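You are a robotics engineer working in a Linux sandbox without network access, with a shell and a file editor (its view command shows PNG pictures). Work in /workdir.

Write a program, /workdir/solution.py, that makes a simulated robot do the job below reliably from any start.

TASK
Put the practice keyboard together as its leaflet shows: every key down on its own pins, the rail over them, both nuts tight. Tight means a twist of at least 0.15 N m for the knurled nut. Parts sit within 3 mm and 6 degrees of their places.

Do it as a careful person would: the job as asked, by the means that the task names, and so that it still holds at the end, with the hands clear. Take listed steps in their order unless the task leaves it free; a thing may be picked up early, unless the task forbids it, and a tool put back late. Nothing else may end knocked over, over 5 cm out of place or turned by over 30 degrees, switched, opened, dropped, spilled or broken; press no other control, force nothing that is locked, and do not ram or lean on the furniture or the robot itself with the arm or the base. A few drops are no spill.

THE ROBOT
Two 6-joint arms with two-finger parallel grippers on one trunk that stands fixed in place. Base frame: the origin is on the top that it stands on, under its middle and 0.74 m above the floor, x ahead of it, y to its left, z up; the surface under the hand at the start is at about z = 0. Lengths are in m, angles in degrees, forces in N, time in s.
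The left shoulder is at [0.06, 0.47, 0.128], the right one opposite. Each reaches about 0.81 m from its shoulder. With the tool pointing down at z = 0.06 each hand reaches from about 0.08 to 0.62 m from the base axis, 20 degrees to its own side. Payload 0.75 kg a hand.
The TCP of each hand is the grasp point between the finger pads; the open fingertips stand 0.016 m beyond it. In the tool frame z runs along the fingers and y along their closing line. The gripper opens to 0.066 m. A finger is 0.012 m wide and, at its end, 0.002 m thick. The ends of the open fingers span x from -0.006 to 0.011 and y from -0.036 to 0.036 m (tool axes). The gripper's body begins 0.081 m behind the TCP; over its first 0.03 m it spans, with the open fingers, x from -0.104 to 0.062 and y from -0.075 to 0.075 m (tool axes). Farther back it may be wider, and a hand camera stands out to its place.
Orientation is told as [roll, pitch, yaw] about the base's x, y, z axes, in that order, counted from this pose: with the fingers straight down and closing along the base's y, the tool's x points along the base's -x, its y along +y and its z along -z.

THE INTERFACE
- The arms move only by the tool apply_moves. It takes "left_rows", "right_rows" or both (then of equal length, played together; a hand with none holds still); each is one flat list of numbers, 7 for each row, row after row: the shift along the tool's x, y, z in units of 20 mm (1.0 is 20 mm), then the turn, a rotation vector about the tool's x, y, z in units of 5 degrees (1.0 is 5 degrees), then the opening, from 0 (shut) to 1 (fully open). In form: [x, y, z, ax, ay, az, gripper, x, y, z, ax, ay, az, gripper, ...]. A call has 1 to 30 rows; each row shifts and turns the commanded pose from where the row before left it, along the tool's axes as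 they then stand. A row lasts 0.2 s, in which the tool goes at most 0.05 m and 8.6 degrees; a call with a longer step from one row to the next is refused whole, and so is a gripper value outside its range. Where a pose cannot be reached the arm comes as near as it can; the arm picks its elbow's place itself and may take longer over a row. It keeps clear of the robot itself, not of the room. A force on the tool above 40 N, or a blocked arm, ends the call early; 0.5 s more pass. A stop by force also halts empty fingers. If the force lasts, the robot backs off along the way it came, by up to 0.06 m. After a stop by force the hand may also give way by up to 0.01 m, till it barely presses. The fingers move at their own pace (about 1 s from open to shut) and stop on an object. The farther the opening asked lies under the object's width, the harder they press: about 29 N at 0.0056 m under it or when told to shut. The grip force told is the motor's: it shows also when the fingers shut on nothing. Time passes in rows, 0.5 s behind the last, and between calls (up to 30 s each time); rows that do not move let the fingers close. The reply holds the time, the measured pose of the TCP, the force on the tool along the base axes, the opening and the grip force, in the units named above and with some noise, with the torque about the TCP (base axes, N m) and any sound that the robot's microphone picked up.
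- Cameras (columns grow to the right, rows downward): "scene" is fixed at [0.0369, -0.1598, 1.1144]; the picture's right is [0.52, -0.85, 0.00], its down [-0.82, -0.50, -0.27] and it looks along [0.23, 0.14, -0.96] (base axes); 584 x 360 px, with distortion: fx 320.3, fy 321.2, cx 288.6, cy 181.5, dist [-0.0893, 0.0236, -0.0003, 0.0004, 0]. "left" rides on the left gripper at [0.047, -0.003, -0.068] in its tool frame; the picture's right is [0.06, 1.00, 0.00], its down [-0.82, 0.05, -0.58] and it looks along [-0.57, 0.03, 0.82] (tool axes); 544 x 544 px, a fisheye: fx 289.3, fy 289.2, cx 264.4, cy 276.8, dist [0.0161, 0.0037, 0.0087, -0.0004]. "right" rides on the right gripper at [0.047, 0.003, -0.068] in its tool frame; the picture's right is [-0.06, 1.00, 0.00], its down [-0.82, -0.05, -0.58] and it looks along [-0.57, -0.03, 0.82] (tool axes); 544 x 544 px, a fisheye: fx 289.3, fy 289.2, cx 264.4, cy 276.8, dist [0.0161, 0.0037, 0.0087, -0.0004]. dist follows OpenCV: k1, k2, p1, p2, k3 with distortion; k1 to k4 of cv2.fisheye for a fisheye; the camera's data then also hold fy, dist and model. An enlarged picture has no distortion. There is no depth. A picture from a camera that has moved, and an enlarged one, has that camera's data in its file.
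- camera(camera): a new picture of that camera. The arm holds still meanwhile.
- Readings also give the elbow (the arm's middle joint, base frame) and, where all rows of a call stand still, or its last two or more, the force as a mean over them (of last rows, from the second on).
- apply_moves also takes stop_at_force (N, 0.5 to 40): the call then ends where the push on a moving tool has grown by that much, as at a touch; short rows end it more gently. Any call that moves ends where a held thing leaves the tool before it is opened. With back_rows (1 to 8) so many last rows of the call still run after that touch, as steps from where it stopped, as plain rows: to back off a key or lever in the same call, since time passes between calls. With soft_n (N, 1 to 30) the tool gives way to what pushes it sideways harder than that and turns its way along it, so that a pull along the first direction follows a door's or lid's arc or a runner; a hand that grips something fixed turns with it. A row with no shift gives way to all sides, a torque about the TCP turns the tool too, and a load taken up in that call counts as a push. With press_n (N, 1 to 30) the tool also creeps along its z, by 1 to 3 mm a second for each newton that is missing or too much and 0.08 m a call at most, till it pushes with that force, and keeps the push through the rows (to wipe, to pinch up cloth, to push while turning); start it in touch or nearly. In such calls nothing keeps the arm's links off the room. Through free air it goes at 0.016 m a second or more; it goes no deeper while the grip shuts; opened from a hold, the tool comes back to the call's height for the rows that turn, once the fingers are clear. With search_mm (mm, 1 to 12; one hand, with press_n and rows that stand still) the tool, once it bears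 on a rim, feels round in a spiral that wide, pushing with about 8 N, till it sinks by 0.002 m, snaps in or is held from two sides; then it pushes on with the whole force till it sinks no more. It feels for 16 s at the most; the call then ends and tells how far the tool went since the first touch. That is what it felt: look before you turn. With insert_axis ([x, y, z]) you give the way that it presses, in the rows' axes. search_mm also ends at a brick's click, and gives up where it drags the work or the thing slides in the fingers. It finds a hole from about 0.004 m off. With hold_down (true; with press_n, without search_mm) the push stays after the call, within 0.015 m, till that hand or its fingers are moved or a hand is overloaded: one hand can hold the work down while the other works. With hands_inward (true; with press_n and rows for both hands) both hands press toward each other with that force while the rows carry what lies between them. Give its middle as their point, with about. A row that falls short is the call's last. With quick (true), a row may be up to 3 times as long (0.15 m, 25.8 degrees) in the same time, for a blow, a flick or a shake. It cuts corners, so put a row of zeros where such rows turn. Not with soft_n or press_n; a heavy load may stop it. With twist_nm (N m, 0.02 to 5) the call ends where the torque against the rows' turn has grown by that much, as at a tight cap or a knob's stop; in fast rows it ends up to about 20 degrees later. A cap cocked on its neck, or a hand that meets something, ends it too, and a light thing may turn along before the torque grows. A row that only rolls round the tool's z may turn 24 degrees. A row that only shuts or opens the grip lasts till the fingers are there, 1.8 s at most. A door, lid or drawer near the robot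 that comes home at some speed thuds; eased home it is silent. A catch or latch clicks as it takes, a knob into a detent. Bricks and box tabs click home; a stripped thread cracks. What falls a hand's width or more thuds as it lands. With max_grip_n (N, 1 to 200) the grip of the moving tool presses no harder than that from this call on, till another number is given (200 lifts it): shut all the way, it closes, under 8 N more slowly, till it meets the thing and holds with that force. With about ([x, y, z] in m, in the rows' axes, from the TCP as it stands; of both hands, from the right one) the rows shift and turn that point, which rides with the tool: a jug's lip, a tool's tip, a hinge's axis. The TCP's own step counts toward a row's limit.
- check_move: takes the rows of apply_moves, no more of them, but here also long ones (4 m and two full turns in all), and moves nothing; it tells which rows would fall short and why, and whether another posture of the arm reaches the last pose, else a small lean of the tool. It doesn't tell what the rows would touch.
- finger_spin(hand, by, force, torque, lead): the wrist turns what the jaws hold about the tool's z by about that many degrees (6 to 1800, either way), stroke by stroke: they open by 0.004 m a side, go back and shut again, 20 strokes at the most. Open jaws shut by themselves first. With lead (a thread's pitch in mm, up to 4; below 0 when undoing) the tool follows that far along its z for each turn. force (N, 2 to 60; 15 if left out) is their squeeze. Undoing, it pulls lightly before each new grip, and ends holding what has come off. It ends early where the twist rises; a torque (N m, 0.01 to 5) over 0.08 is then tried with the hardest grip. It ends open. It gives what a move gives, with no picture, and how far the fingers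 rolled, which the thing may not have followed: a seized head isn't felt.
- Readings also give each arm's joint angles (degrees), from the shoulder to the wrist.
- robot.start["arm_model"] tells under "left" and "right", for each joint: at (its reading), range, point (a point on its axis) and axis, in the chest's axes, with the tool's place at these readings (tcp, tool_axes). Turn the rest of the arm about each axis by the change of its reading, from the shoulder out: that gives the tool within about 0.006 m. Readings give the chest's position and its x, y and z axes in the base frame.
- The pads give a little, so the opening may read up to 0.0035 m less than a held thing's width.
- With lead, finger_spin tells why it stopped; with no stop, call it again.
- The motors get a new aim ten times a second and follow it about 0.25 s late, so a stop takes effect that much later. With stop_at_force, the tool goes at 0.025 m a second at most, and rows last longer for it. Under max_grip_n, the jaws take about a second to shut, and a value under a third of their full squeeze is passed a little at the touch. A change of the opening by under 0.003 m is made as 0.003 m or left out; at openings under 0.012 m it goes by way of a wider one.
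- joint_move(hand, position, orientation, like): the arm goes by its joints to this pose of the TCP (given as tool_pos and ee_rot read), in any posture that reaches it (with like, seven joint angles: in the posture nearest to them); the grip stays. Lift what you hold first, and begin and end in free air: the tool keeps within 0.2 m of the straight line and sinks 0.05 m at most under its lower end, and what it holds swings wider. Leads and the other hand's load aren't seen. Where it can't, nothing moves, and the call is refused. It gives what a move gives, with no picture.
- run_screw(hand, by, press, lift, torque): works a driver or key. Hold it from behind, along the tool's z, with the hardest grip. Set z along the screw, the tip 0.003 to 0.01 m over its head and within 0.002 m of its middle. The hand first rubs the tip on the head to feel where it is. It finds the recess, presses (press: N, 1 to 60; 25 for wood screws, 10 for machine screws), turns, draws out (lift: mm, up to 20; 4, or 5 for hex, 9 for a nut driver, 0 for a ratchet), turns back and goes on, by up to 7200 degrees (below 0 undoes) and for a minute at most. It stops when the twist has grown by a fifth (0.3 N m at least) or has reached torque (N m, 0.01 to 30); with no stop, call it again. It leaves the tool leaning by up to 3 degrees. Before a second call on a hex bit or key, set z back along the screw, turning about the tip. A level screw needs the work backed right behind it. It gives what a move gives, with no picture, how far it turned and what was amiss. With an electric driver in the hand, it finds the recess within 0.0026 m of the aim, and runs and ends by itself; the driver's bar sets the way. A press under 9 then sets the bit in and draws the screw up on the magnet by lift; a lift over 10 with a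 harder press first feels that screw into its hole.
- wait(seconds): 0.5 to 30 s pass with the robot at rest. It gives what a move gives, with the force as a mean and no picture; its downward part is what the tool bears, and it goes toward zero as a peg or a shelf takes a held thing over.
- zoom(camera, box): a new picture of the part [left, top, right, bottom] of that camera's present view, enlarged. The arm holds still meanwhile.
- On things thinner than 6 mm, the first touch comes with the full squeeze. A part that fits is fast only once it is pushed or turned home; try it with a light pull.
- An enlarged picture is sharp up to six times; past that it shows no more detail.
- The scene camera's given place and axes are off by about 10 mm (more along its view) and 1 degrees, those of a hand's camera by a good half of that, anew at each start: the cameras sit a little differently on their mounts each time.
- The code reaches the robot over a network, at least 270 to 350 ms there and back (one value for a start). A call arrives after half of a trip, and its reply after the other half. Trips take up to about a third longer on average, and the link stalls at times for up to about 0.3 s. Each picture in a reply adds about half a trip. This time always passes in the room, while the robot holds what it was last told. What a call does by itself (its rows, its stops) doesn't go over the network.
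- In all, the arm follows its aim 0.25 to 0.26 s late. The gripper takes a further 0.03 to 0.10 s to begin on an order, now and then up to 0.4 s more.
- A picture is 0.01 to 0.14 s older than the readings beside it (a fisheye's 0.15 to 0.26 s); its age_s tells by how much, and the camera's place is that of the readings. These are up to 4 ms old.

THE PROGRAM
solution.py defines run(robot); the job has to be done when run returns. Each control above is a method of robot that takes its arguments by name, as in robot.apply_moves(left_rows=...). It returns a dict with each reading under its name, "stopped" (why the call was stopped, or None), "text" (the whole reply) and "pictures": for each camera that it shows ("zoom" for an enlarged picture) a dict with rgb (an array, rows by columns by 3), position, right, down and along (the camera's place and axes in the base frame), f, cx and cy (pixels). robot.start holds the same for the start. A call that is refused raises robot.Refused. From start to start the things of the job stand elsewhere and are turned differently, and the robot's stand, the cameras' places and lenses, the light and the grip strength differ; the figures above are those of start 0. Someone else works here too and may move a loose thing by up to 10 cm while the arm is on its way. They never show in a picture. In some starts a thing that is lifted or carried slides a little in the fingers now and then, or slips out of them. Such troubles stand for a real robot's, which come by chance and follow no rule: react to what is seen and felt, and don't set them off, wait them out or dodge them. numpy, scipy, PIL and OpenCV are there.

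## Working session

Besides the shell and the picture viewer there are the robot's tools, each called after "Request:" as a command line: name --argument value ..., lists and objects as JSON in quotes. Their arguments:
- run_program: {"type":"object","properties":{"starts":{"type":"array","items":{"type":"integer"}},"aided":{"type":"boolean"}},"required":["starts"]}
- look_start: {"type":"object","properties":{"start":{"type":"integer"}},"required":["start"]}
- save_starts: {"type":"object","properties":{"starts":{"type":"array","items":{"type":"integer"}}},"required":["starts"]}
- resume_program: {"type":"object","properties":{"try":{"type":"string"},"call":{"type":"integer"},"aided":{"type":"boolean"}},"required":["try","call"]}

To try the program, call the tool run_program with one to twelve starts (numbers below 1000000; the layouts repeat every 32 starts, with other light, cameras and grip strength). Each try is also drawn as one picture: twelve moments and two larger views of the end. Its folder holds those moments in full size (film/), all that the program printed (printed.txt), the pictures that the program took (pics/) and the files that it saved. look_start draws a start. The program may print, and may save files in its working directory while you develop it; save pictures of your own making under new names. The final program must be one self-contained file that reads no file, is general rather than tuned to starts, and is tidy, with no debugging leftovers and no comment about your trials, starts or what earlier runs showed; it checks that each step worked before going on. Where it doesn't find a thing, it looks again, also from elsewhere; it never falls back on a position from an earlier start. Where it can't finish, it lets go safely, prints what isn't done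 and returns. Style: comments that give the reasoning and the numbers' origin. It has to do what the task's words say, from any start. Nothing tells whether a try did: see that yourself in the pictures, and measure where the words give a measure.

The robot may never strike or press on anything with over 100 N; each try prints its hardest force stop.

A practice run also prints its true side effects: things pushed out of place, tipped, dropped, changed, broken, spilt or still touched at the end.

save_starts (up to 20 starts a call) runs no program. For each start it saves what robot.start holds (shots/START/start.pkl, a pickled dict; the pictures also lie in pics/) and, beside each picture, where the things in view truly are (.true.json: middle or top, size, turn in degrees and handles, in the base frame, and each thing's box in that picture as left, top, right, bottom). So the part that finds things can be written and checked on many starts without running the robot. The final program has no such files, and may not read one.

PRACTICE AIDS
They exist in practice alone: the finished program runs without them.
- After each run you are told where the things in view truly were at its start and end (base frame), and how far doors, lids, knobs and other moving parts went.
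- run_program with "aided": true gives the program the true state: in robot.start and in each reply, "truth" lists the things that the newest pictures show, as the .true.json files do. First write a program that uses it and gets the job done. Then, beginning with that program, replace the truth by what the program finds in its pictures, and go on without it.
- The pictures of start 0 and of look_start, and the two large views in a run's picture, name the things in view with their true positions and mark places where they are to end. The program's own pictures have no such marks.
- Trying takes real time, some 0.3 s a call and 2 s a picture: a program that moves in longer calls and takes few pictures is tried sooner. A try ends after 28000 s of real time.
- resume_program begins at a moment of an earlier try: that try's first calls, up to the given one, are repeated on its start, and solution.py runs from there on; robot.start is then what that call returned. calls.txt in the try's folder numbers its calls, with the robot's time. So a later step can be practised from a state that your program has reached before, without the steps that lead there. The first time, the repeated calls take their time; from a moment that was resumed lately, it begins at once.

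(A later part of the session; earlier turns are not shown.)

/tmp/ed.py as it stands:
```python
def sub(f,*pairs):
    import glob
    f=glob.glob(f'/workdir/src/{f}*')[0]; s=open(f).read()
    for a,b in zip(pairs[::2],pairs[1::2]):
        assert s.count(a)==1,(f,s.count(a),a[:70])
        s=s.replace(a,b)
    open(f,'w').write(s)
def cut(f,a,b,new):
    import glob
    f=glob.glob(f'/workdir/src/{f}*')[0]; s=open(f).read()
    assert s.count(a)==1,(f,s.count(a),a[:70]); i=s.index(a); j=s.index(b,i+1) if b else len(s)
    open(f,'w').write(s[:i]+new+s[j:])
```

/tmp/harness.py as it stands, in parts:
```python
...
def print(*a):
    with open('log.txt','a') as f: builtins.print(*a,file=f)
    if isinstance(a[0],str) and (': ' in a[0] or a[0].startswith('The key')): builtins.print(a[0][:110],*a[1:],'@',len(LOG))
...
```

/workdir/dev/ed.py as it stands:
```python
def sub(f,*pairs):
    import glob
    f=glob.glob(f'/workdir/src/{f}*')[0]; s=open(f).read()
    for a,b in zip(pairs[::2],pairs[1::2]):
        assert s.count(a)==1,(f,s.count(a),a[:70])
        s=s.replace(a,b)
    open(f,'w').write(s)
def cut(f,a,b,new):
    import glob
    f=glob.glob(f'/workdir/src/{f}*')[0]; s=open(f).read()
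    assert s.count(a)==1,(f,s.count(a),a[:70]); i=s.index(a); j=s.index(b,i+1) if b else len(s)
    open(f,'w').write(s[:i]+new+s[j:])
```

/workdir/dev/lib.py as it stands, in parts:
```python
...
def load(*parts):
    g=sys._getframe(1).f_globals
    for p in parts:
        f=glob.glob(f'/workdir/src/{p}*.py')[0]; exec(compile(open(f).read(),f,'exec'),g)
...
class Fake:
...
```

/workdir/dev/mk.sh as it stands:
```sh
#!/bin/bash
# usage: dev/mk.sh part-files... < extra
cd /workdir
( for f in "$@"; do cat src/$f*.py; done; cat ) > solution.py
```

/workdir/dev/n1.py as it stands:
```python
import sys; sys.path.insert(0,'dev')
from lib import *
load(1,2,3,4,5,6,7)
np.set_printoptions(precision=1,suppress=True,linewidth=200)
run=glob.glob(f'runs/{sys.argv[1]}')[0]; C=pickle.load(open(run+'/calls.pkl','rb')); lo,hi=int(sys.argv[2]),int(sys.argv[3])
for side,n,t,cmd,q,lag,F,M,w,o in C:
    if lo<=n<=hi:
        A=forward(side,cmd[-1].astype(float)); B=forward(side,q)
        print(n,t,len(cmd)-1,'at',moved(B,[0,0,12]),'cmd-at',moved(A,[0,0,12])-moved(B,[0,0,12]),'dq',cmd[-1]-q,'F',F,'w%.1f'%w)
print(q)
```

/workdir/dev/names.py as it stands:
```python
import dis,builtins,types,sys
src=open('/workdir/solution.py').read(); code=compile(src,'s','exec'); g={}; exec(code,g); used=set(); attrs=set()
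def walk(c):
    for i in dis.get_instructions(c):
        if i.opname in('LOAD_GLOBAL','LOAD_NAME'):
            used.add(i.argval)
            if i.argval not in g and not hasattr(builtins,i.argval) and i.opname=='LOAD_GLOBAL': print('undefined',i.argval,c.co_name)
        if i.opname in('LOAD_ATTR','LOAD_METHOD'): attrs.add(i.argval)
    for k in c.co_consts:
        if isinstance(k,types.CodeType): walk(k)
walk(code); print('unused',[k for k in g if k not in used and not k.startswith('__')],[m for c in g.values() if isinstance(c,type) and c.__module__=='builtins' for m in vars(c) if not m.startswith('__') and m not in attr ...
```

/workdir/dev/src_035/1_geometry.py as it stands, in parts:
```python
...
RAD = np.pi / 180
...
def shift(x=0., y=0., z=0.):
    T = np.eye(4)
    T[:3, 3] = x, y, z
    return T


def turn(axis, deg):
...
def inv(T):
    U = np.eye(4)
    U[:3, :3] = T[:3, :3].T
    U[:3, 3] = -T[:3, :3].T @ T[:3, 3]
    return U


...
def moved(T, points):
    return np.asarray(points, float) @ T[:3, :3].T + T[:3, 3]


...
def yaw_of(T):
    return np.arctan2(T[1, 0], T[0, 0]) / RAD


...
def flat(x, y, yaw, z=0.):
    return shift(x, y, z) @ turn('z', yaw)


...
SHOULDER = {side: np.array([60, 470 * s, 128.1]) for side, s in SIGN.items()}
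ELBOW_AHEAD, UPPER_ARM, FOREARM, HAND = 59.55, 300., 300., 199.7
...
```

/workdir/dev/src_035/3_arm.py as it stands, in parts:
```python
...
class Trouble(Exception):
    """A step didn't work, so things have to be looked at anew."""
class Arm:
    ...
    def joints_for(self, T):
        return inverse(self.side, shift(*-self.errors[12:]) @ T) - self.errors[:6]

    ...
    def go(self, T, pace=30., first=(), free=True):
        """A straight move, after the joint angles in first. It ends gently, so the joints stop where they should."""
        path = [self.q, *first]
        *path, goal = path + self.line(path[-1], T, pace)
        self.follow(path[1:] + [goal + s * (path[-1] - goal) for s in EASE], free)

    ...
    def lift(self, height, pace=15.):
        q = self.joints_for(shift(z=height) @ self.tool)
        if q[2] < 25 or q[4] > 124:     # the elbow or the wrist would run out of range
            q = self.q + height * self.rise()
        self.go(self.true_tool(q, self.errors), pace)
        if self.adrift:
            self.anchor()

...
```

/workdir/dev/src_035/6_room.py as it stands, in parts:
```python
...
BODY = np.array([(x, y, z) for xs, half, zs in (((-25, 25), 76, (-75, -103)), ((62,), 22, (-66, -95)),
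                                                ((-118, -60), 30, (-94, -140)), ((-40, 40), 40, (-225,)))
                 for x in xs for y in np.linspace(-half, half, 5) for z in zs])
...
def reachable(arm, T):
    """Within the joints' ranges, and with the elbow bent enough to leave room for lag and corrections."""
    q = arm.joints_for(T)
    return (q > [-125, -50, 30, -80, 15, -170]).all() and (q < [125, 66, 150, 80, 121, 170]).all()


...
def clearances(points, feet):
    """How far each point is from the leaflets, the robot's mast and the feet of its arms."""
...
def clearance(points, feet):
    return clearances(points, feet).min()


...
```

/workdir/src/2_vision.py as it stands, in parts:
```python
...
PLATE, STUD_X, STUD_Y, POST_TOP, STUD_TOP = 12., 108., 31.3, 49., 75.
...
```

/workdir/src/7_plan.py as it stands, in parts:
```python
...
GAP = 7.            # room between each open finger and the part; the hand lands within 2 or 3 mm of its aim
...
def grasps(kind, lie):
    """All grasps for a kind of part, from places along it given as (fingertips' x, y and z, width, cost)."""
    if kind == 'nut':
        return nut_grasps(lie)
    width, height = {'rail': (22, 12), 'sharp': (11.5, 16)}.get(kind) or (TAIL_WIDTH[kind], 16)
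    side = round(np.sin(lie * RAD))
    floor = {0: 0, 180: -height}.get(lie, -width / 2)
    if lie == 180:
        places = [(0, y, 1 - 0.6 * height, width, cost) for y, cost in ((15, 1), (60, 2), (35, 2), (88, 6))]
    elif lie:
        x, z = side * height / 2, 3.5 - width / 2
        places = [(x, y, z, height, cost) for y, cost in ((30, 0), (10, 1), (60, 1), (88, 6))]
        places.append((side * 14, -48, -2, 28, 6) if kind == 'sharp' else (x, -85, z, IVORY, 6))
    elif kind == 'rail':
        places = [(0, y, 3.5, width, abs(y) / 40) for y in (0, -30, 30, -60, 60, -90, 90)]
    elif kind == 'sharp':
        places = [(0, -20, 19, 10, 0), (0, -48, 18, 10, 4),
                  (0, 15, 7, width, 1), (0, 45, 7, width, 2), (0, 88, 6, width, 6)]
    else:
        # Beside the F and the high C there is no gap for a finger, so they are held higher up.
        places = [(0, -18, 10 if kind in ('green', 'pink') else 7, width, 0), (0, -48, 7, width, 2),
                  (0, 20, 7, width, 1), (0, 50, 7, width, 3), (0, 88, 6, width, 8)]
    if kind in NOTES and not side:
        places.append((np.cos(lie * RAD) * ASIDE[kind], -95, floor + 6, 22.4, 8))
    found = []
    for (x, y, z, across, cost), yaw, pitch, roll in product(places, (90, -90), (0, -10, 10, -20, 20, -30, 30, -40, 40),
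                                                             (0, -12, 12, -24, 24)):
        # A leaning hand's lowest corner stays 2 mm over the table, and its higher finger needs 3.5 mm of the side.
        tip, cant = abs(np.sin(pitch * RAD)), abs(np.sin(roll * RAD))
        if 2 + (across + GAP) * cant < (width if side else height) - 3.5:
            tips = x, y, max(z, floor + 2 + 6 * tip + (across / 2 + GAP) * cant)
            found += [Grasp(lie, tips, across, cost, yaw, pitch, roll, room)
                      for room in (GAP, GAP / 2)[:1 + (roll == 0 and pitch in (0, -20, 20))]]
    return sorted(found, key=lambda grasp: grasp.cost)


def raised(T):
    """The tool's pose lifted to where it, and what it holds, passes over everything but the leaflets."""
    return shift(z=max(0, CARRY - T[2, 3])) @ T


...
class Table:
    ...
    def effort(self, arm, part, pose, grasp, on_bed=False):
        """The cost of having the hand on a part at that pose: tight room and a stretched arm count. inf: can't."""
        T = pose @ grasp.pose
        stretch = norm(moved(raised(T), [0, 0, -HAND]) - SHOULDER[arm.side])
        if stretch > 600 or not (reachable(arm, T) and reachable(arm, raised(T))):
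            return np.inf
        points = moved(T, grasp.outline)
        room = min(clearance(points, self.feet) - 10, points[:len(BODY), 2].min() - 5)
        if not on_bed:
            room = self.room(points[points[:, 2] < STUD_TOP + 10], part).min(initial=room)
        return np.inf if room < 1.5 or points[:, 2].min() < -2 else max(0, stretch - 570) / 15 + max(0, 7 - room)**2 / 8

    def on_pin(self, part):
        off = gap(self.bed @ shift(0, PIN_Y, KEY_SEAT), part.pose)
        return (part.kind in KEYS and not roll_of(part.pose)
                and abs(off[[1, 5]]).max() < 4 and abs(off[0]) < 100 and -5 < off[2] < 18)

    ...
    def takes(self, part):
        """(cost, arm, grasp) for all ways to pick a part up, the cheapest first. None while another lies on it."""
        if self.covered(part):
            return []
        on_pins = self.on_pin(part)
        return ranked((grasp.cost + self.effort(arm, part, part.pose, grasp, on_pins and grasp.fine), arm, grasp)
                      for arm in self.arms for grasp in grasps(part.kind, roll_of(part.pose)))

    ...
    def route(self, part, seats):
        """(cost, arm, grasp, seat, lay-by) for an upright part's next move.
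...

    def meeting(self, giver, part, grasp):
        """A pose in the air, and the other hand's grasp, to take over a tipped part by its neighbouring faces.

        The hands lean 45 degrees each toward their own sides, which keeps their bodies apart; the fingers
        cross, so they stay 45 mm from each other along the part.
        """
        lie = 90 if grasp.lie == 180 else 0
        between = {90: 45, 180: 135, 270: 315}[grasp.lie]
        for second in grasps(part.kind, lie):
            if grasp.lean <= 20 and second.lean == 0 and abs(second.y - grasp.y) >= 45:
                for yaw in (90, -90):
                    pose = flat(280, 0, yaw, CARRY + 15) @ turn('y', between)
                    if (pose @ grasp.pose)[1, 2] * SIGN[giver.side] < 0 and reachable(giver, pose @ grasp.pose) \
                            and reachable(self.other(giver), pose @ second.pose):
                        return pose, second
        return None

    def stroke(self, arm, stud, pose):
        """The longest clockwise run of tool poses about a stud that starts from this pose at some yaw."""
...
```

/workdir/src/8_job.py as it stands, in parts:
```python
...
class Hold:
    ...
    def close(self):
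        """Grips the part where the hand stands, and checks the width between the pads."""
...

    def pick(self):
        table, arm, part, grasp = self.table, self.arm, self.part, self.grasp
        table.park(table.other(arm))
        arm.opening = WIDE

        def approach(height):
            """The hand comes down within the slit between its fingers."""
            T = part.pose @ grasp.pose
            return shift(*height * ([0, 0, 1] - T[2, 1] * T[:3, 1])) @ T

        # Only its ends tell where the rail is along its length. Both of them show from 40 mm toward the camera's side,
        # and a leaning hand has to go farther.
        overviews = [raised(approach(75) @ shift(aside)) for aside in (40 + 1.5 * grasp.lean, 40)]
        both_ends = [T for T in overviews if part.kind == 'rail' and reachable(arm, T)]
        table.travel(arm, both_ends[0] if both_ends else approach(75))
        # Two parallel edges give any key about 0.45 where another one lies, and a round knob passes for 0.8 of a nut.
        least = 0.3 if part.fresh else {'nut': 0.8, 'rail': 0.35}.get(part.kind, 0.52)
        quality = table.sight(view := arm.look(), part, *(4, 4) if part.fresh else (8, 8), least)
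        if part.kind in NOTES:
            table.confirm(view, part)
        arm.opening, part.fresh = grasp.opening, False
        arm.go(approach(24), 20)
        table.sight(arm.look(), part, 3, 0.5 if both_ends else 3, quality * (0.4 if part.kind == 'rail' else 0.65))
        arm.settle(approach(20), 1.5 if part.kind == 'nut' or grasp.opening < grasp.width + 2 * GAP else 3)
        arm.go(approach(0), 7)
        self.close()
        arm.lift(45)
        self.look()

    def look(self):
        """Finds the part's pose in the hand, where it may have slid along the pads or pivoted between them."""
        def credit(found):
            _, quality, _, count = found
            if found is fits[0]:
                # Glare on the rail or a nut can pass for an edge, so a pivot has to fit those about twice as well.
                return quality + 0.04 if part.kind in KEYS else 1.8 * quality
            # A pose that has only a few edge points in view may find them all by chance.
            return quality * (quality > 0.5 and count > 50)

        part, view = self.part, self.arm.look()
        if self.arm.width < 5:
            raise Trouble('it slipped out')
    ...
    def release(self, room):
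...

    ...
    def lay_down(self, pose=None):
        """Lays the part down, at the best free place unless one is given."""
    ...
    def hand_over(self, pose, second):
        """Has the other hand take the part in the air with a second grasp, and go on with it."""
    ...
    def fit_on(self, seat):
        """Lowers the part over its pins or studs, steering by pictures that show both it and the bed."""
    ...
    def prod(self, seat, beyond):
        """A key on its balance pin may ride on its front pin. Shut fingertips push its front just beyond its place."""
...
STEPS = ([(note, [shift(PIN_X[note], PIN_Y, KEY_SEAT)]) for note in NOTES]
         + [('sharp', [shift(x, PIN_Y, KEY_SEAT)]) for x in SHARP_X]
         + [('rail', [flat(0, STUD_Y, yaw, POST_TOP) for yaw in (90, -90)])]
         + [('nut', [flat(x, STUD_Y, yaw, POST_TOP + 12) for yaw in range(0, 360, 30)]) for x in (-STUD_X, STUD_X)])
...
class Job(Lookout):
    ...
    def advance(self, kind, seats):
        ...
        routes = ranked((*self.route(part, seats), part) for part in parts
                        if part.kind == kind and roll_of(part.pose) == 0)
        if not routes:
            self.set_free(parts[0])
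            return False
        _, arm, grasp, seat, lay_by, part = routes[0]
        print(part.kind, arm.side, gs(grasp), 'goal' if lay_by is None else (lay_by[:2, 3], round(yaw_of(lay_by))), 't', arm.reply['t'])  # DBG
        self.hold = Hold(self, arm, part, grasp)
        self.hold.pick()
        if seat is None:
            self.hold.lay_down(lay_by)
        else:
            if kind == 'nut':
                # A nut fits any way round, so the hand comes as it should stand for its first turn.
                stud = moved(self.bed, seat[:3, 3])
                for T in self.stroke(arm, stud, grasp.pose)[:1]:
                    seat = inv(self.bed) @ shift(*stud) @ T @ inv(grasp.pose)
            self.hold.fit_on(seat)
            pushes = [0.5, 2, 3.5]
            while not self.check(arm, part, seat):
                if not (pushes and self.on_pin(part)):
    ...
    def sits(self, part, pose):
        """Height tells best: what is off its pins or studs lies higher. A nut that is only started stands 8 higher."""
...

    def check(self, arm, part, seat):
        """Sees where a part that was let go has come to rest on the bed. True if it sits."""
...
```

View /workdir/pics/m.png

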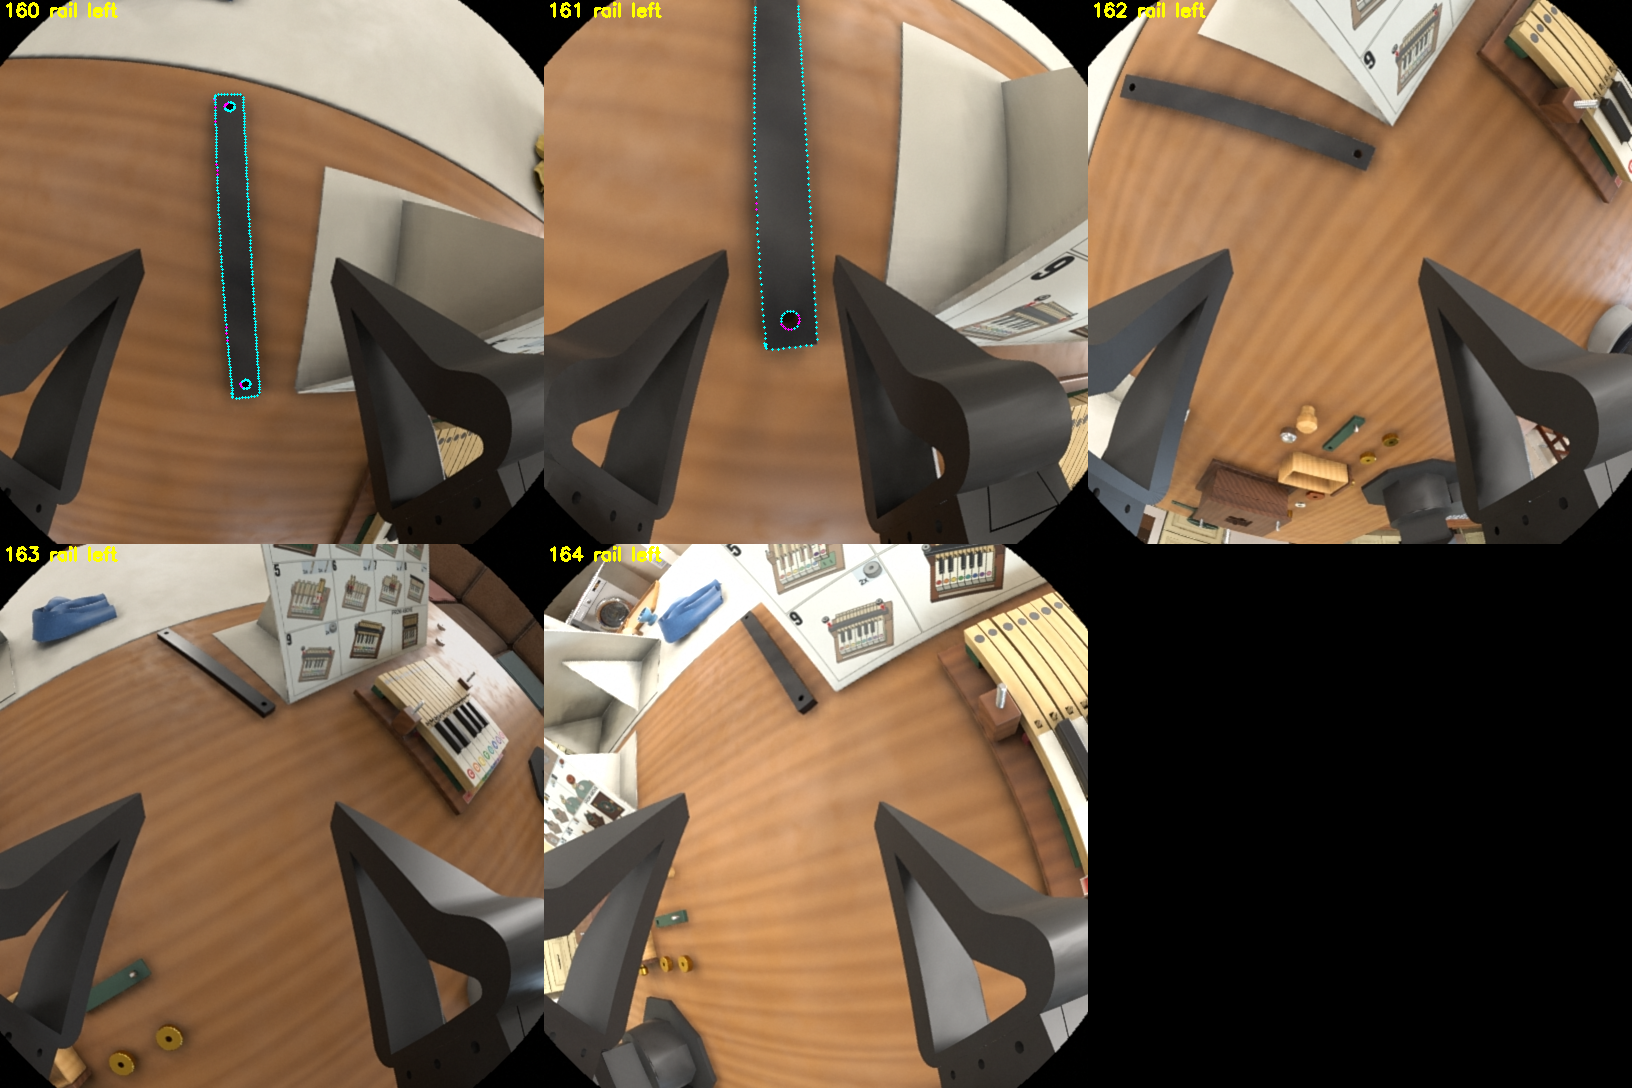

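```bash
cd /workdir; python3 dev/n1.py 036_start318 160 163 | cut -c1-220; grep -h "^rail\|found rail" runs/0*_start{30,62,94,126,158,190,222,254,286}/log.txt 2>/dev/null | cut -c1-150; ls -d runs/0*_start{30,62,94,126,158,190,222,254,286} 2>/dev/null; for d in runs/0*_start{30,62,94,126,158,190,222,254,286}; do [ -f $d/log.txt ] && grep -A5 "^rail" $d/log.txt | grep -v anchor | head -6; done
```

```text
160 1279.6 13 at [ 269.1 -471.2  191.5] cmd-at [ 3.3 -0.7  5.6] dq [-0.4 -0.5 -0.7  0.2 -0.3 -0.3] F [0.3, 0.2, -3.6] w16.0
160 1288.1 30 at [568.9  92.6 123.8] cmd-at [ 4.1 -2.2 11.2] dq [ 0.1  0.2 -2.1 -0.2  0.7  0.6] F [-8.8, 7.0, -1.7] w66.0
161 1291.3 9 at [500.1  67.5  31.1] cmd-at [-1.2 -0.8  4.7] dq [-0.1 -0.8  0.7  0.3 -0.5 -0.2] F [-2.2, 2.7, 0.9] w36.0
162 1294.0 6 at [496.8  67.3  25.9] cmd-at [ 0.6 -1.9  3.7] dq [-0.  -0.3 -0.  -0.1 -0.4  0.1] F [0.5, -0.3, 1.5] w36.0
162 1296.0 6 at [495.8  66.1  24.8] cmd-at [ 2.  -1.3  6.5] dq [ 0.1 -0.5 -0.3 -0.4 -0.   0.5] F [0.3, 0.5, 2.3] w36.0
162 1298.2 6 at [495.9  65.3  29.8] cmd-at [ 2.5 -0.9  3.7] dq [ 0.2 -0.2 -0.3 -0.1 -0.2  0.3] F [0.7, -1.8, 2.6] w36.0
162 1300.3 6 at [499.7  62.8  12.2] cmd-at [ 5.8 -4.7  9.5] dq [ 0.2 -0.1 -1.3 -0.  -0.2  0.2] F [-4.9, 5.6, 0.5] w36.0
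162 1301.7 1 at [503.5  63.2  15.5] cmd-at [ 2.1 -5.1  6.3] dq [-0.2 -0.  -0.9  0.2 -0.1 -0. ] F [-1.9, 4.2, 1.9] w0.0
162 1302.8 1 at [503.5  63.1  15.5] cmd-at [ 2.1 -5.   6.3] dq [-0.2 -0.1 -0.8  0.1 -0.1  0.1] F [-3.8, 3.7, 2.2] w0.0
162 1304.0 1 at [503.5  62.6  14.6] cmd-at [ 2.  -4.5  7.1] dq [-0.2 -0.2 -0.7  0.2 -0.1 -0.1] F [-2.9, 3.2, 1.9] w8.0
162 1306.8 10 at [502.2  62.1 109.6] cmd-at [ 3.1 -2.8 28.3] dq [ 0.1 -1.8 -1.5 -0.3  0.5  0.6] F [1.5, -0.7, -4.1] w8.0
162 1322.8 61 at [486.7  91.3 171. ] cmd-at [ 0.3 -0.6  8.6] dq [ 0.  -0.7 -0.2 -0.2 -0.2 -0.4] F [-10.3, 7.1, -4.0] w65.5
163 1340.7 68 at [324.4 211.  197.9] cmd-at [-0.3  1.5  7. ] dq [-0.  -1.1  0.   0.9 -0.  -0.7] F [3.6, -3.3, 1.0] w65.5
[ -0.6 -26.8 121.7   0.2  86.9  -1.4]
  found rail 1.04 0.56 [576.72  78.61   0.58] 105 0 err 11
rail left 0/90/20/24 (array([140.58,  -9.14]), -35) t 889.0
rail: the fingers closed to 0 mm
  found rail 1.36 0.93 [595.17  69.23  -2.34] 104 0 err 7
rail left 60/-90/-40/-24 (array([  92.04, -215.69]), -27) t 988.6
rail: the hand did not get to it
rail left 60/-90/-40/-24 (array([129.92,  59.37]), -109) t 1054.3
rail: the hand did not get to it
rail left 60/-90/-40/-24 (array([129.92,  59.37]), -109) t 1113.2
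rail: the hand did not get to it
rail left 60/-90/-40/-24 (array([129.92,  59.37]), -109) t 1167.0
rail: the hand did not get to it
rail left 60/-90/-40/-24 (array([129.92,  59.37]), -109) t 1227.5
rail: the hand did not get to it
rail left 60/-90/-40/-24 (array([  92.04, -215.69]), -27) t 1268.6
rail: the hand did not get to it
  found rail 1.02 0.52 [576.01  78.83  -0.46] -76 0 err 11
rail held ([0.586, 0.078, 0.04], 2, -167.0)
rail held ([0.585, 0.079, 0.085], 2, -167.0)
  found rail [576.04  77.57   0.  ] 104 0 tilt 0 err 11
rail left 90/90/20/12 (array([129.92,  59.37]), -109) t 926.2
rail: stopped in row 6 (left hand): the held thing left the tool; the commanded pose is now the measured one
  found rail [587.93  78.17  -2.41] -78 0 tilt 0 err 1
rail left -90/90/-20/-12 (array([271.76,   4.93]), -76) t 1039.9
rail right 0/90/0/0 goal t 976.5
  found rail [591.01  80.79   0.  ] -76 0 tilt 0 err 6
rail left -90/90/-30/-12 (array([144.11, -52.22]), 136) t 1740.4
rail: stopped in row 1 (left hand): the held thing left the tool; the commanded pose is now the measured one
  found rail [309.7   -9.97  -1.18] -130 0 tilt 5 err 5
rail right 0/90/10/0 goal t 1788.2
  found rail [591.79  81.27   0.  ] -76 0 tilt 0 err 6
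rail left -90/90/-30/-12 (array([144.11, -52.22]), 136) t 919.2
rail: stopped in row 1 (left hand): the held thing left the tool; the commanded pose is now the measured one
  found rail [329.09  20.01  10.56] 9 270 tilt 90 err 6
rail: it is not where it was
  found rail [365.48  50.98  10.61] 147 90 tilt 90 err 6
  found rail [293.23 -64.68  -1.14] 90 0 tilt 0 err 7
rail right 0/90/0/0 goal t 1204.8
runs/016_start62
runs/017_start62
runs/019_start62
runs/021_start94
runs/024_start158
runs/026_start158
runs/029_start190
runs/032_start286
rail left 0/90/20/24 (array([140.58,  -9.14]), -35) t 889.0
  sight 129 0.63 [ -0.33 -14.28  -1.3   -0.12  -0.    -0.3 ] 
  sight 130 0.47 [ 0.2  -0.1   0.64 -0.11  0.01  0.06] 
  down -2.7 -1.0 3.6
  width 0.0 22
rail: the fingers closed to 0 mm
rail held ([0.586, 0.078, 0.04], 2, -167.0)
  held 63 0.37 7 [ -0.11  -3.48 -15.99  -8.02   0.01  -0.1 ]
rail held ([0.585, 0.079, 0.085], 2, -167.0)
rail left 90/90/20/12 (array([129.92,  59.37]), -109) t 926.2
  sight 137 0.46 [ 0.17 -2.87 -0.78 -0.07  0.13 -0.08] 
  sight 138 0.24 [ 0.    0.03  0.8   0.07 -0.13 -0.34] 
  down -0.5 2.2 -1.8
  width 21.8 22
    TEXT t: 997.6 | left_tool_pos: [0.4805, 0.0604, 0.0606] | left_ee_rot: [12.5, 17.1, -164.0] | left_force: [-1.0, 1.9, 0.0] | left_ft_torque: [0.01, 0.02, 0.0] | left_opening: 0.0 | left_grasp_force: 26.1 | left_joint angles: [47.4, 38.3, 0.0, 67.2, -11.2, 56.0, -113.8] | left_elbow: [0.217, 0.2989, 0.3271] | right_tool_pos: [0.271, -0.4697, 0.204] | right_ee_rot: [0.6, 0.7, 0.9] | right_force: [0.1, 0.3, 0.0] | right_ft_torqu [ 0.16  2.06  0.34  0.91 -0.09 -0.43]
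rail left -90/90/-30/-12 (array([144.11, -52.22]), 136) t 1740.4
  sight 198 0.63 [-0.22 -0.38 -1.03 -0.36  0.01  0.03] 
  sight 199 0.44 [-0.35  0.18  0.57  0.37 -0.01  0.19] 
  down -0.5 0.0 -0.5
  width 21.7 22
--
rail left -90/90/-30/-12 (array([144.11, -52.22]), 136) t 919.2
  sight 136 0.84 [ 0.05 -0.12 -0.23  0.22 -0.07 -0.21] 
  sight 137 0.78 [-0.58  0.12 -0.82 -0.21  0.13  0.28] 
  down -0.6 -0.3 -0.1
  width 22.0 22
--
```

```bash
cd /workdir; cat > dev/r5.py <<'E'
import glob,re,collections
C=collections.defaultdict(collections.Counter); ex=collections.defaultdict(list)
for f in sorted(glob.glob('runs/0[23]*/log.txt')):
    if f<'runs/024': continue
    L=[l for l in open(f) if not l.startswith('  ')]
    for a,b in zip(L,L[1:]):
        m=re.match(r'(\w+) (left|right) (-?\d+)/(-?\d+)/(-?\d+)/(-?\d+)',a) or re.match(r'FREE (\w+) (left|right) \d+ (-?\d+)/(-?\d+)/(-?\d+)/(-?\d+)',a)
        if not m or m[1]=='nut': continue
        k=('rail' if m[1]=='rail' else 'key', 'free' if a.startswith('FREE') else '', abs(int(m[3])), abs(int(m[6])))
        t=re.match(r'\w+: (.*)',b); r='ok' if not t else 'left' if 'left the tool' in b else t[1][:22]
        C[k][r]+=1
        if k[0]=='rail' and k[2]>=30 or k[3]: ex[k].append((f[5:17],r))
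for k in sorted(C): print(k,dict(C[k]),ex[k][:8] if k[0]=='rail' else '')
E
python3 dev/r5.py | cut -c1-330
cat > dev/r6.py <<'E'
import sys; sys.path.insert(0,'dev')
from lib import *
load(1,2,3,4,5,6,7,8)
def gs(g):
    R=Rotation.from_matrix((turn('y',g.lie)@g.pose@turn('y',180))[:3,:3]).as_euler('ZYX',degrees=True); return '%d/%d/%d/%d'%(g.y,*R.round())
def state(run,k,last=False):
    S=[s for s in pickle.load(open(run+'/states.pkl','rb')) if sum(p[2] is not None for p in s['parts'])==k][-1 if last else 0]
    job=Job(Fake(0)); job.bed,job.feet=S['bed'],S['feet']
    for p,(_,b,c) in zip(job.parts,S['parts']): p.pose,p.seat=b,c
    for a,e in zip(job.arms,S['arms']): a.errors=e[0]
    return job
if __name__=='__main__':
    job=state('runs/036_start318',13); rail=job.parts[13]
    print(job.feet[np.argmin(norm(job.feet-[480,50],axis=1))])
    for pose in (rail.pose,flat(591,63,101)):
        rail.pose=pose; print(pose[:2,3],yaw_of(pose))
        for c,a,g in job.takes(rail)[:8]: print('  %.1f'%c,a.side,gs(g),g.opening)
E
python3 dev/r6.py
```

```text
('key', '', 0, 0) {'ok': 6} 
('key', '', 18, 0) {'ok': 800, 'it does not sit right': 2, 'it is not where it was': 31, 'it has turned too far ': 13, 'left': 30, 'it does not show in it': 1, 'the hand did not get t': 1} 
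('key', '', 18, 12) {'ok': 5} 
('key', '', 20, 0) {'ok': 465, 'it does not show in it': 2, 'it has turned too far ': 5, 'left': 16, 'it slipped out': 1, 'the hand did not get t': 1, 'it is not where it was': 1, 'no hand gets to it': 1} 
('key', '', 20, 12) {'ok': 7, 'it is not where it was': 1} 
('key', '', 45, 0) {'the hand did not get t': 1, 'ok': 6} 
('key', 'free', 10, 0) {'ok': 1} 
('key', 'free', 10, 12) {'ok': 1} 
('key', 'free', 15, 0) {'ok': 1, 'the fingers closed to ': 1} 
('key', 'free', 30, 0) {'ok': 6} 
('key', 'free', 30, 12) {'the fingers closed to ': 3, 'ok': 1} 
('key', 'free', 85, 12) {'ok': 1} 
('rail', '', 0, 0) {'ok': 93, 'it does not show in it': 1, 'the hand did not get t': 2, 'it is not where it was': 1, 'it has turned too far ': 2, 'left': 1} []
('rail', '', 0, 12) {'it is not where it was': 2, 'ok': 8} [('024_start139', 'it is not where it was'), ('024_start139', 'ok'), ('029_start171', 'ok'), ('029_start175', 'ok'), ('032_start267', 'it is not where it was'), ('032_start271', 'ok'), ('035_start303', 'ok'), ('035_start311', 'ok')]
('rail', '', 30, 0) {'ok': 6} [('029_start173', 'ok'), ('029_start176', 'ok'), ('032_start269', 'ok'), ('032_start272', 'ok'), ('035_start301', 'ok'), ('035_start304', 'ok')]
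('rail', '', 90, 0) {'ok': 1} [('030_start201', 'ok')]
('rail', '', 90, 12) {'left': 3, 'ok': 4, 'the fingers closed to ': 1} [('024_start158', 'left'), ('024_start158', 'ok'), ('027_start130', 'ok'), ('028_start130', 'ok'), ('029_start190', 'left'), ('031_start226', 'ok'), ('032_start286', 'left'), ('036_start318', 'the fingers closed to ')]
('rail', 'free', 0, 0) {'no hand gets to it': 1} []
('rail', 'free', 30, 0) {'it is not where it was': 1, 'ok': 1} [('032_start286', 'it is not where it was'), ('032_start286', 'ok')]
('rail', 'free', 85, 0) {'the fingers closed to ': 1} [('035_start307', 'the fingers closed to ')]
('rail', 'free', 88, 12) {'the fingers closed to ': 1} [('035_start307', 'the fingers closed to ')]
[482.  12.]
[593.02  81.28] 104.28524143325119
  5.9 left 90/90/30/12 36.0
  6.2 left 90/-90/-30/-12 36.0
  8.0 left 90/-90/-40/-12 36.0
  9.0 left 90/90/40/12 36.0
  10.5 left 60/90/40/12 36.0
  10.8 left 60/-90/-40/-12 36.0
[591.  63.] 101.0
```

```bash
cd /workdir; cp -r src dev/src_036; python3 - <<'E'
import sys; sys.path.insert(0,'dev')
from ed import *
sub(7,"for y in (0, -30, 30, -60, 60, -90, 90)]","for y in (0, -30, 30, -60, 60, -90, 90, -112, 112)]",
"[:1 + (roll == 0 and pitch in (0, -20, 20))]","[:1 + (roll == 0 and pitch % 20 == 0)]")
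E
python3 dev/r6.py; python3 - <<'E'
import sys; sys.path.insert(0,'/workdir/dev')
exec(open('/workdir/dev/r6.py').read().split("if __name__")[0])
for run in ('runs/032_start286','runs/029_start190','runs/031_start226','runs/030_start201','runs/035_start311','runs/035_start303'):
    job=state(run,13); rail=job.parts[13]; print(run,rail.pose[:2,3],yaw_of(rail.pose))
    for c,a,g in job.takes(rail)[:4]: print('  %.1f'%c,a.side,gs(g),g.opening)
E
```

```text
[482.  12.]
[593.02  81.28] 104.28524143325119
  5.2 left 112/90/20/12 36.0
  5.5 left 112/-90/-20/-12 36.0
  5.9 left 90/90/30/12 36.0
  6.2 left 90/-90/-30/-12 36.0
  6.5 left 112/90/30/12 36.0
  6.8 left 112/-90/-30/-12 36.0
  8.0 left 90/-90/-40/-12 36.0
  8.5 left 112/-90/-40/-12 36.0
[591.  63.] 101.0
runs/032_start286 [591.79  81.27] -75.6936128251107
  4.9 left -112/90/-10/-12 36.0
  5.2 left -112/-90/10/12 36.0
  5.2 left -112/90/-20/-12 36.0
  5.5 left -112/-90/20/12 36.0
runs/029_start190 [591.01  80.79] -75.8746960406376
  5.2 left -112/90/-20/-12 36.0
  5.5 left -112/90/-10/-12 36.0
  5.5 left -112/-90/20/12 36.0
  5.8 left -112/-90/10/12 36.0
runs/031_start226 [571.07  35.41] 100.37125010661657
  4.8 left 90/90/20/12 36.0
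  5.1 left 90/-90/-20/-12 36.0
  5.2 left 60/90/30/12 36.0
  5.2 left 112/90/10/12 36.0
runs/030_start201 [478.2  264.28] 2.998772325282681
  2.2 left 90/90/0/0 36.0
  2.5 left 60/90/20/0 36.0
  2.5 left 90/90/10/0 36.0
  2.5 left 30/90/10/-12 36.0
runs/035_start311 [570.31 227.91] -8.488739173039852
  1.4 left 0/90/0/-12 36.0
  1.4 left 0/90/10/0 36.0
  1.5 left 0/90/20/0 36.0
  1.7 left 0/90/-10/-12 36.0
runs/035_start303 [ 428.07 -216.71] -177.89497775622172
  1.4 right 0/90/0/12 36.0
  1.7 right 0/90/-10/12 36.0
  1.7 right 0/90/10/12 36.0
  1.7 right 0/-90/0/-12 36.0
```

```bash
cd /workdir; python3 - <<'E'
import sys; sys.path.insert(0,'/workdir/dev')
exec(open('/workdir/dev/r6.py').read().split("if __name__")[0])
job=state('runs/036_start318',13); rail=job.parts[13]; arm=job.arms[0]
print(job.feet[::35])
for pose in (rail.pose,flat(591,63,101)):
  print(pose[:2,3])
  for g in grasps('rail',0):
    if g.y==112 and gs(g).endswith('/0') and g.opening==36:
        T=pose@g.pose; st=norm(moved(raised(T),[0,0,-HAND])-SHOULDER['left'])
        if st>600: continue
        P=moved(T,g.outline); c=clearances(P,job.feet); i=c.argmin()
        print(gs(g),'%.0f'%st,reachable(arm,T),reachable(arm,raised(T)),arm.joints_for(T),'card %.0f'%c[i],g.outline[i],P[i],'floor %.0f'%P[:len(BODY),2].min())
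E
```

```text
[[ 506. -414.]
 [ 494. -198.]
 [ 516.  434.]
 [ 514.  618.]]
[593.02  81.28]
112/90/20/0 589 True True [-50.51  49.31  54.39  16.95  68.92 107.85] card 5 [ 24.  40. -40.] [497.62  15.86  62.38] floor 64
112/-90/-20/0 589 True True [-50.51  49.31  54.39  16.95  68.92 -72.15] card 6 [-22. -40. -40.] [495.8   15.39  61.7 ] floor 57
112/90/30/0 572 True True [-53.76  47.08  61.64  28.98  63.28  97.92] card 8 [ 18.  35. -20.] [490.76  19.23  42.67] floor 39
112/-90/-30/0 572 True True [-53.76  47.08  61.64  28.98  63.28 -82.08] card 10 [-13. -35. -20.] [486.57  18.15  40.17] floor 42
112/90/40/0 556 True True [-56.84  46.55  66.92  42.09  60.72  86.54] card 12 [ 14.  31. -10.] [486.31  22.2   32.25] floor 12
112/-90/-40/0 556 True True [-56.84  46.55  66.92  42.09  60.72 -93.46] card 12 [-10. -31. -10.] [483.35  21.44  29.68] floor 26
[591.  63.]
112/90/20/0 593 True True [-51.39  50.18  52.21  16.52  69.49 110.72] card 1 [ 14.  31. -10.] [491.16  12.01  33.27] floor 67
112/-90/-20/0 593 True True [-51.39  50.18  52.21  16.52  69.49 -69.28] card 4 [ -8. -27.   0.] [488.22  15.52  21.82] floor 60
112/90/30/0 574 True True [-54.56  47.46  60.41  28.53  62.9  100.75] card 4 [10. 27.  0.] [486.86  15.25  23.86] floor 41
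112/-90/-30/0 574 True True [-54.56  47.46  60.41  28.53  62.9  -79.25] card 5 [ -8. -27.   0.] [485.16  14.92  22.86] floor 45
112/90/40/0 557 True True [-57.56  46.56  66.36  41.91  59.56  88.99] card 6 [10. 27.  0.] [483.63  14.62  24.54] floor 14
112/-90/-40/0 557 True True [-57.56  46.56  66.36  41.91  59.56 -91.01] card 7 [ -6.  -23.5   8. ] [485.01  18.46  15.84] floor 29
```

```bash
cd /workdir; python3 - <<'E'
import sys; sys.path.insert(0,'dev')
from ed import *
sub(7,"""        # A leaning hand's lowest corner stays 2 mm over the table, and its higher finger needs 3.5 mm of the side.
        tip, cant = abs(np.sin(pitch * RAD)), abs(np.sin(roll * RAD))
        if 2 + (across + GAP) * cant < (width if side else height) - 3.5:
            tips = x, y, max(z, floor + 2 + 6 * tip + (across / 2 + GAP) * cant)
""","""        # The hand's lowest corner stays 2 mm over the table. Canted, it goes right down to it, and only where its
        # higher finger then gets 5.5 mm of the side: with much less that rides up over the edge.
        tip, cant = abs(np.sin(pitch * RAD)), abs(np.sin(roll * RAD))
        if (across + GAP) * cant < (width if side else height) - 5.5:
            tips = x, y, max(z, floor + 2 * (roll == 0) + 6 * tip + (across / 2 + GAP) * cant)
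""",
"""        room = min(clearance(points, self.feet) - 10, points[:len(BODY), 2].min() - 5)
        if not on_bed:
            room = self.room(points[points[:, 2] < STUD_TOP + 10], part).min(initial=room)
        return np.inf if room < 1.5 or points[:, 2].min() < -2 else max(0, stretch - 570) / 15 + max(0, 7 - room)**2 / 8
""","""        clear, room = clearance(points, self.feet), points[:len(BODY), 2].min() - 5
        if not on_bed:
            room = self.room(points[points[:, 2] < STUD_TOP + 10], part).min(initial=room)
        if room < 1.5 or clear < 4 or points[:, 2].min() < -2:
            return np.inf
        # The leaflets' places are less well known than the parts', so they get 10 mm more wherever that can be had.
        return max(0, stretch - 570) / 15 + max(0, 7 - min(room, clear - 10))**2 / 8
""",
"""    def meeting(self,""",'''    def drawn(self, arm, part, grasp):
        """Held by an end, the rail would swing down when lifted. This is how far it can be drawn toward that end."""
        pose = None
        for way in range(20, 201, 20) if part.kind == 'rail' and abs(grasp.y) > 60 else ():
            T = part.pose @ shift(y=np.sign(grasp.y) * way)
            points = moved(T, part.shape.points[::5])
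            if (self.room(points, part).min() < 8 or clearance(points, self.feet) < 4
                    or self.effort(arm, part, T, grasp) == np.inf):
                break
            pose = T if way >= 60 else None
        return pose

    def meeting(self,''')
sub(8,"""    def pick(self):
        table,""","""    def pick(self):
        self.seize()
        self.arm.lift(45)
        self.look()

    def seize(self):
        table,""",
"""        self.close()
        arm.lift(45)
        self.look()

""",'''        self.close()

    def drag(self, pose):
        """Draws the part along the table to that pose, with the end that is held just clear of it."""
        planned = self.part.pose
        self.seize()
        way = shift(*(pose - planned)[:3, 3])
        T = way @ self.arm.tool
        self.arm.lift(8)
        self.arm.go(shift(z=8) @ T, 12)
        self.arm.go(T, 7)
        pose = way @ self.part.pose
        self.release(5)
        self.part.pose = pose

''',
"""        self.hold.pick()
        if seat is None:
            self.hold.lay_down(lay_by)
        else:
""","""        if (nearer := self.drawn(arm, part, grasp)) is not None:
            self.hold.drag(nearer)
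        elif seat is None:
            self.hold.pick()
            self.hold.lay_down(lay_by)
        else:
            self.hold.pick()
""")
E
sed -n '/def advance/,/def sits/p' src/8_job.py
```

```text
    def advance(self, kind, seats):
        """Makes the next move toward a step. True if the step is done."""
        def candidates():
            return [part for part in self.loose() if part.kind == kind]

        if not candidates():
            self.search(views := self.survey(LANES[(self.troubles + 1) % 2]))
            self.hunt(views, np.array([200, 0, 0]), 750)
        if not candidates():
            raise Trouble('it is not to be found')
        for part in candidates():
            seat = min(seats, key=lambda seat: abs(gap(self.bed @ seat, part.pose)[5]))
            if self.sits(part, self.bed @ seat):
                if kind == 'nut':
                    self.tighten(part, seat)
                part.seat, part.pose = seat, self.bed @ seat
                return True
        # What has fallen on the bed is in the way, so it comes first.
        parts = [part for part in self.loose() if self.on_bed(part)] or candidates()
        routes = ranked((*self.route(part, seats), part) for part in parts
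                        if part.kind == kind and roll_of(part.pose) == 0)
        if not routes:
            self.set_free(parts[0])
            return False
        _, arm, grasp, seat, lay_by, part = routes[0]
        print(part.kind, arm.side, gs(grasp), 'goal' if lay_by is None else (lay_by[:2, 3], round(yaw_of(lay_by))), 't', arm.reply['t'])  # DBG
        self.hold = Hold(self, arm, part, grasp)
        if (nearer := self.drawn(arm, part, grasp)) is not None:
            self.hold.drag(nearer)
        elif seat is None:
            self.hold.pick()
            self.hold.lay_down(lay_by)
        else:
            self.hold.pick()
            if kind == 'nut':
                # A nut fits any way round, so the hand comes as it should stand for its first turn.
                stud = moved(self.bed, seat[:3, 3])
                for T in self.stroke(arm, stud, grasp.pose)[:1]:
                    seat = inv(self.bed) @ shift(*stud) @ T @ inv(grasp.pose)
            self.hold.fit_on(seat)
            pushes = [0.5, 2, 3.5]
            while not self.check(arm, part, seat):
                if not (pushes and self.on_pin(part)):
                    raise Trouble('it does not sit right')
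                self.hold.prod(seat, pushes.pop(0))
        self.hold = None
        return False

    def sits(self, part, pose):
```

```bash
cd /workdir; python3 - <<'E'
import sys; sys.path.insert(0,'dev')
from ed import *
sub(7,"""    if lie == 180:
        places = [(0, y, 1 - 0.6""","""    if kind == 'rail':
        # It balances at its middle. On its side it is to be handed over, so each hand takes it 30 mm from there.
        places = [(side * height / 2, y, floor + 3.5, height if side else width, abs(abs(y) - 30 * abs(side)) / 40)
                  for y in (0, -30, 30, -60, 60, -90, 90, -112, 112)]
    elif lie == 180:
        places = [(0, y, 1 - 0.6""",
"""    elif kind == 'rail':
        places = [(0, y, 3.5, width, abs(y) / 40) for y in (0, -30, 30, -60, 60, -90, 90, -112, 112)]
""","")
cut(7,"    def drawn(","    def meeting(",'''    def leeway(self, arm, part, grasp):
        """How far, up to 200 mm, the hand can draw a part along its length toward the end that it holds."""
        for way in range(0, 200, 20):
            T = part.pose @ shift(y=np.sign(grasp.y) * (way + 20))
            points = moved(T, part.shape.points[::5])
            if (self.room(points, part).min() < 8 or clearance(points, self.feet) < 4
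                    or self.effort(arm, part, T, grasp) == np.inf):
                return way
        return 200

''')
cut(8,"    def drag(self, pose):","    def look(self):",'''    def drag(self):
        """Lifted by an end, the rail would swing down. It is drawn nearer instead, if there is room. True if it was."""
        arm, part, grasp = self.arm, self.part, self.grasp
        if part.kind != 'rail' or abs(grasp.y) <= 60 or (way := self.table.leeway(arm, part, grasp)) < 60:
            return False
        self.seize()
        step = shift(*np.sign(grasp.y) * way * part.pose[:2, 1])
        T, pose = step @ arm.tool, step @ part.pose
        arm.lift(8)
        arm.go(shift(z=8) @ T, 12)
        arm.go(T, 7)
        self.release(5)
        part.pose = pose
        return True

''')
cut(8,"        if (nearer := self.drawn(","    def sits(",'''        if not self.hold.drag():
            self.hold.pick()
            if seat is None:
                self.hold.lay_down(lay_by)
            else:
                self.put_on(arm, part, grasp, seat)
        self.hold = None
        return False

    def put_on(self, arm, part, grasp, seat):
        """Fits what the hand holds to the bed, and sees to it that it sits."""
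        if part.kind == 'nut':
            # A nut fits any way round, so the hand comes as it should stand for its first turn.
            stud = moved(self.bed, seat[:3, 3])
            for T in self.stroke(arm, stud, grasp.pose)[:1]:
                seat = inv(self.bed) @ shift(*stud) @ T @ inv(grasp.pose)
        self.hold.fit_on(seat)
        pushes = [0.5, 2, 3.5]
        while not self.check(arm, part, seat):
            if not (pushes and self.on_pin(part)):
                raise Trouble('it does not sit right')
            self.hold.prod(seat, pushes.pop(0))

''')
sub(8,"""        self.hold.pick()
        if meeting:
            self.hold.hand_over(*meeting)
        self.hold.lay_down()
        self.hold = None
""","""        if not self.hold.drag():
            self.hold.pick()
            if meeting:
                self.hold.hand_over(*meeting)
            self.hold.lay_down()
        self.hold = None
""")
E
cat dev/x2.py | dev/mk.sh 1 2 3 4 5 6 7 8; python3 dev/names.py; python3 - <<'E'
import sys; sys.path.insert(0,'/workdir/dev')
exec(open('/workdir/dev/r6.py').read().split("if __name__")[0])
seats=STEPS[13][1]
for run,pose in (('runs/036_start318',None),('runs/036_start318',flat(591,63,101)),('runs/036_start318',flat(582,64,101)),('runs/031_start226',None),('runs/030_start201',None)):
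    job=state(run,13); rail=job.parts[13]
    if pose is not None: rail.pose=pose
    print(run,rail.pose[:2,3],yaw_of(rail.pose))
    for i in range(3):
        c,a,g,seat,lay=job.route(rail,seats); w=job.leeway(a,rail,g) if abs(g.y)>60 else 0
        print('  %.1f'%c,a.side,gs(g),g.opening,seat is not None,w)
        if w<60: break
        rail.pose=rail.pose@shift(y=np.sign(g.y)*w)
E
export OMP_NUM_THREADS=1; timeout 500 python3 dev/mock.py 30 from=13 2>&1 | tail -4; grep -v "^  " /tmp/mock30/log.txt | cut -c1-150 | head
```

```text
unused [] []
runs/036_start318 [593.02  81.28] 104.28524143325119
  13.1 left 112/-90/-40/0 36.0 False 200
  1.9 right 0/90/20/0 36.0 True 0
runs/036_start318 [591.  63.] 101.0
  16.9 left 112/-90/-40/-12 36.0 False 200
  1.5 right 0/90/20/0 36.0 True 0
runs/036_start318 [582.  64.] 101.0
  9.8 left 112/90/20/12 36.0 False 200
  1.3 right 0/90/20/0 36.0 True 0
runs/031_start226 [571.07  35.41] 100.37125010661657
  7.8 left 90/90/20/12 36.0 False 200
  0.5 right 0/90/10/0 36.0 True 0
runs/030_start201 [478.2  264.28] 2.998772325282681
  5.2 left 90/90/0/0 36.0 False 200
  0.8 left 0/90/10/0 36.0 True 0
nut: no hand gets to it @ 158
Stopped: too many tries. Not done: nut @ 158
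cpu 222
t 942.0000000000387
rail left -60/90/-20/-12 (array([271.76,   4.93]), -76) t 0.0
rail: the fingers closed to 17 mm
rail left -60/90/-20/-12 (array([271.76,   4.93]), -76) t 54.1
rail right 0/90/0/0 goal t 2.9
nut right 0/0/0/0 goal t 135.3
tighten right 46 -1.0 t 194.2
A nut is tight; it stood 0.33 and 0.33 N m.
nut: no hand gets to it
nut: it is not to be found
nut: no hand gets to it
```

```bash
cd /workdir; python3 dev/resume.py 036_start318 13; cat dev/x2.py dev/xr.py | dev/mk.sh 1 2 3 4 5 6 7 8; python3 -c "import ast;ast.parse(open('solution.py').read())"
```

```text
/workdir/runs/036_start318 step 13 t 1273.0 call 585
```

Request:
resume_program --try "036_start318" --call 585 --aided true

```text
start 318: the program ran to its end; ended at 2212 s after 399 calls; force stops 0; side effects: none; picture: runs/037_start318/film.png
truly, at the start (base frame, m): key bed middle [0.335, -0.224, 0.038], turned -89.0 degrees; red dot key middle [0.338, -0.479, 0.009], turned -91.0 degrees; sharp key middle [0.345, -0.008, 0.014], turned -90.0 degrees; orange dot key middle [0.451, 0.22, 0.009], turned -96.0 degrees; sharp key middle [0.323, -0.439, 0.014], turned -89.0 degrees; yellow dot key middle [0.31, 0.076, 0.009], turned -91.0 degrees; green dot key middle [0.249, -0.628, 0.009], turned -88.0 degrees; sharp key middle [0.319, -0.692, 0.014], turned 91.0 degrees; teal dot key middle [0.3, -0.05, 0.009], turned -94.0 degrees; sharp key middle [0.307, 0.149, 0.014], turned -93.0 degrees; blue dot key middle [0.29, -0.389, 0.009], turned -82.0 degrees; sharp key middle [0.346, -0.538, 0.014], turned -88.0 degrees; purple dot key middle [0.248, -0.579, 0.009], turned -90.0 degrees; pink dot key middle [0.305, 0.03, 0.009], turned -88.0 degrees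; key stop rail middle [0.587, 0.077, 0.006], turned -166.0 degrees; knurled nut middle [0.542, -0.578, 0.007], turned 76.0 degrees
truly, at the end (base frame, m): key bed middle [0.334, -0.225, 0.038], turned -90.0 degrees; red dot key middle [0.337, -0.143, 0.033], turned -90.0 degrees; sharp key middle [0.363, -0.249, 0.038], turned -90.0 degrees; orange dot key middle [0.337, -0.167, 0.033], turned -90.0 degrees; sharp key middle [0.363, -0.222, 0.038], turned -90.0 degrees; yellow dot key middle [0.337, -0.19, 0.033], turned -90.0 degrees; green dot key middle [0.337, -0.213, 0.033], turned -89.0 degrees; sharp key middle [0.361, -0.181, 0.038], turned -90.0 degrees; teal dot key middle [0.337, -0.237, 0.033], turned -90.0 degrees; sharp key middle [0.362, -0.275, 0.038], turned -89.0 degrees; blue dot key middle [0.337, -0.26, 0.033], turned -89.0 degrees; sharp key middle [0.363, -0.152, 0.038], turned -89.0 degrees; purple dot key middle [0.338, -0.284, 0.033], turned -90.0 degrees; pink dot key middle [0.339, -0.308, 0.033], turned -90.0 degrees; key stop rail middle [0.365, -0.225, 0.055], turned 90.0 degrees; knurled nut middle [0.364, -0.117, 0.068], turned -95.0 degrees
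nut: stopped in row 6 (right hand): the held thing left the tool; the commanded pose is now the measured one @ 11
The keyboard is together and both nuts are tight. @ 60
cpu 53
```

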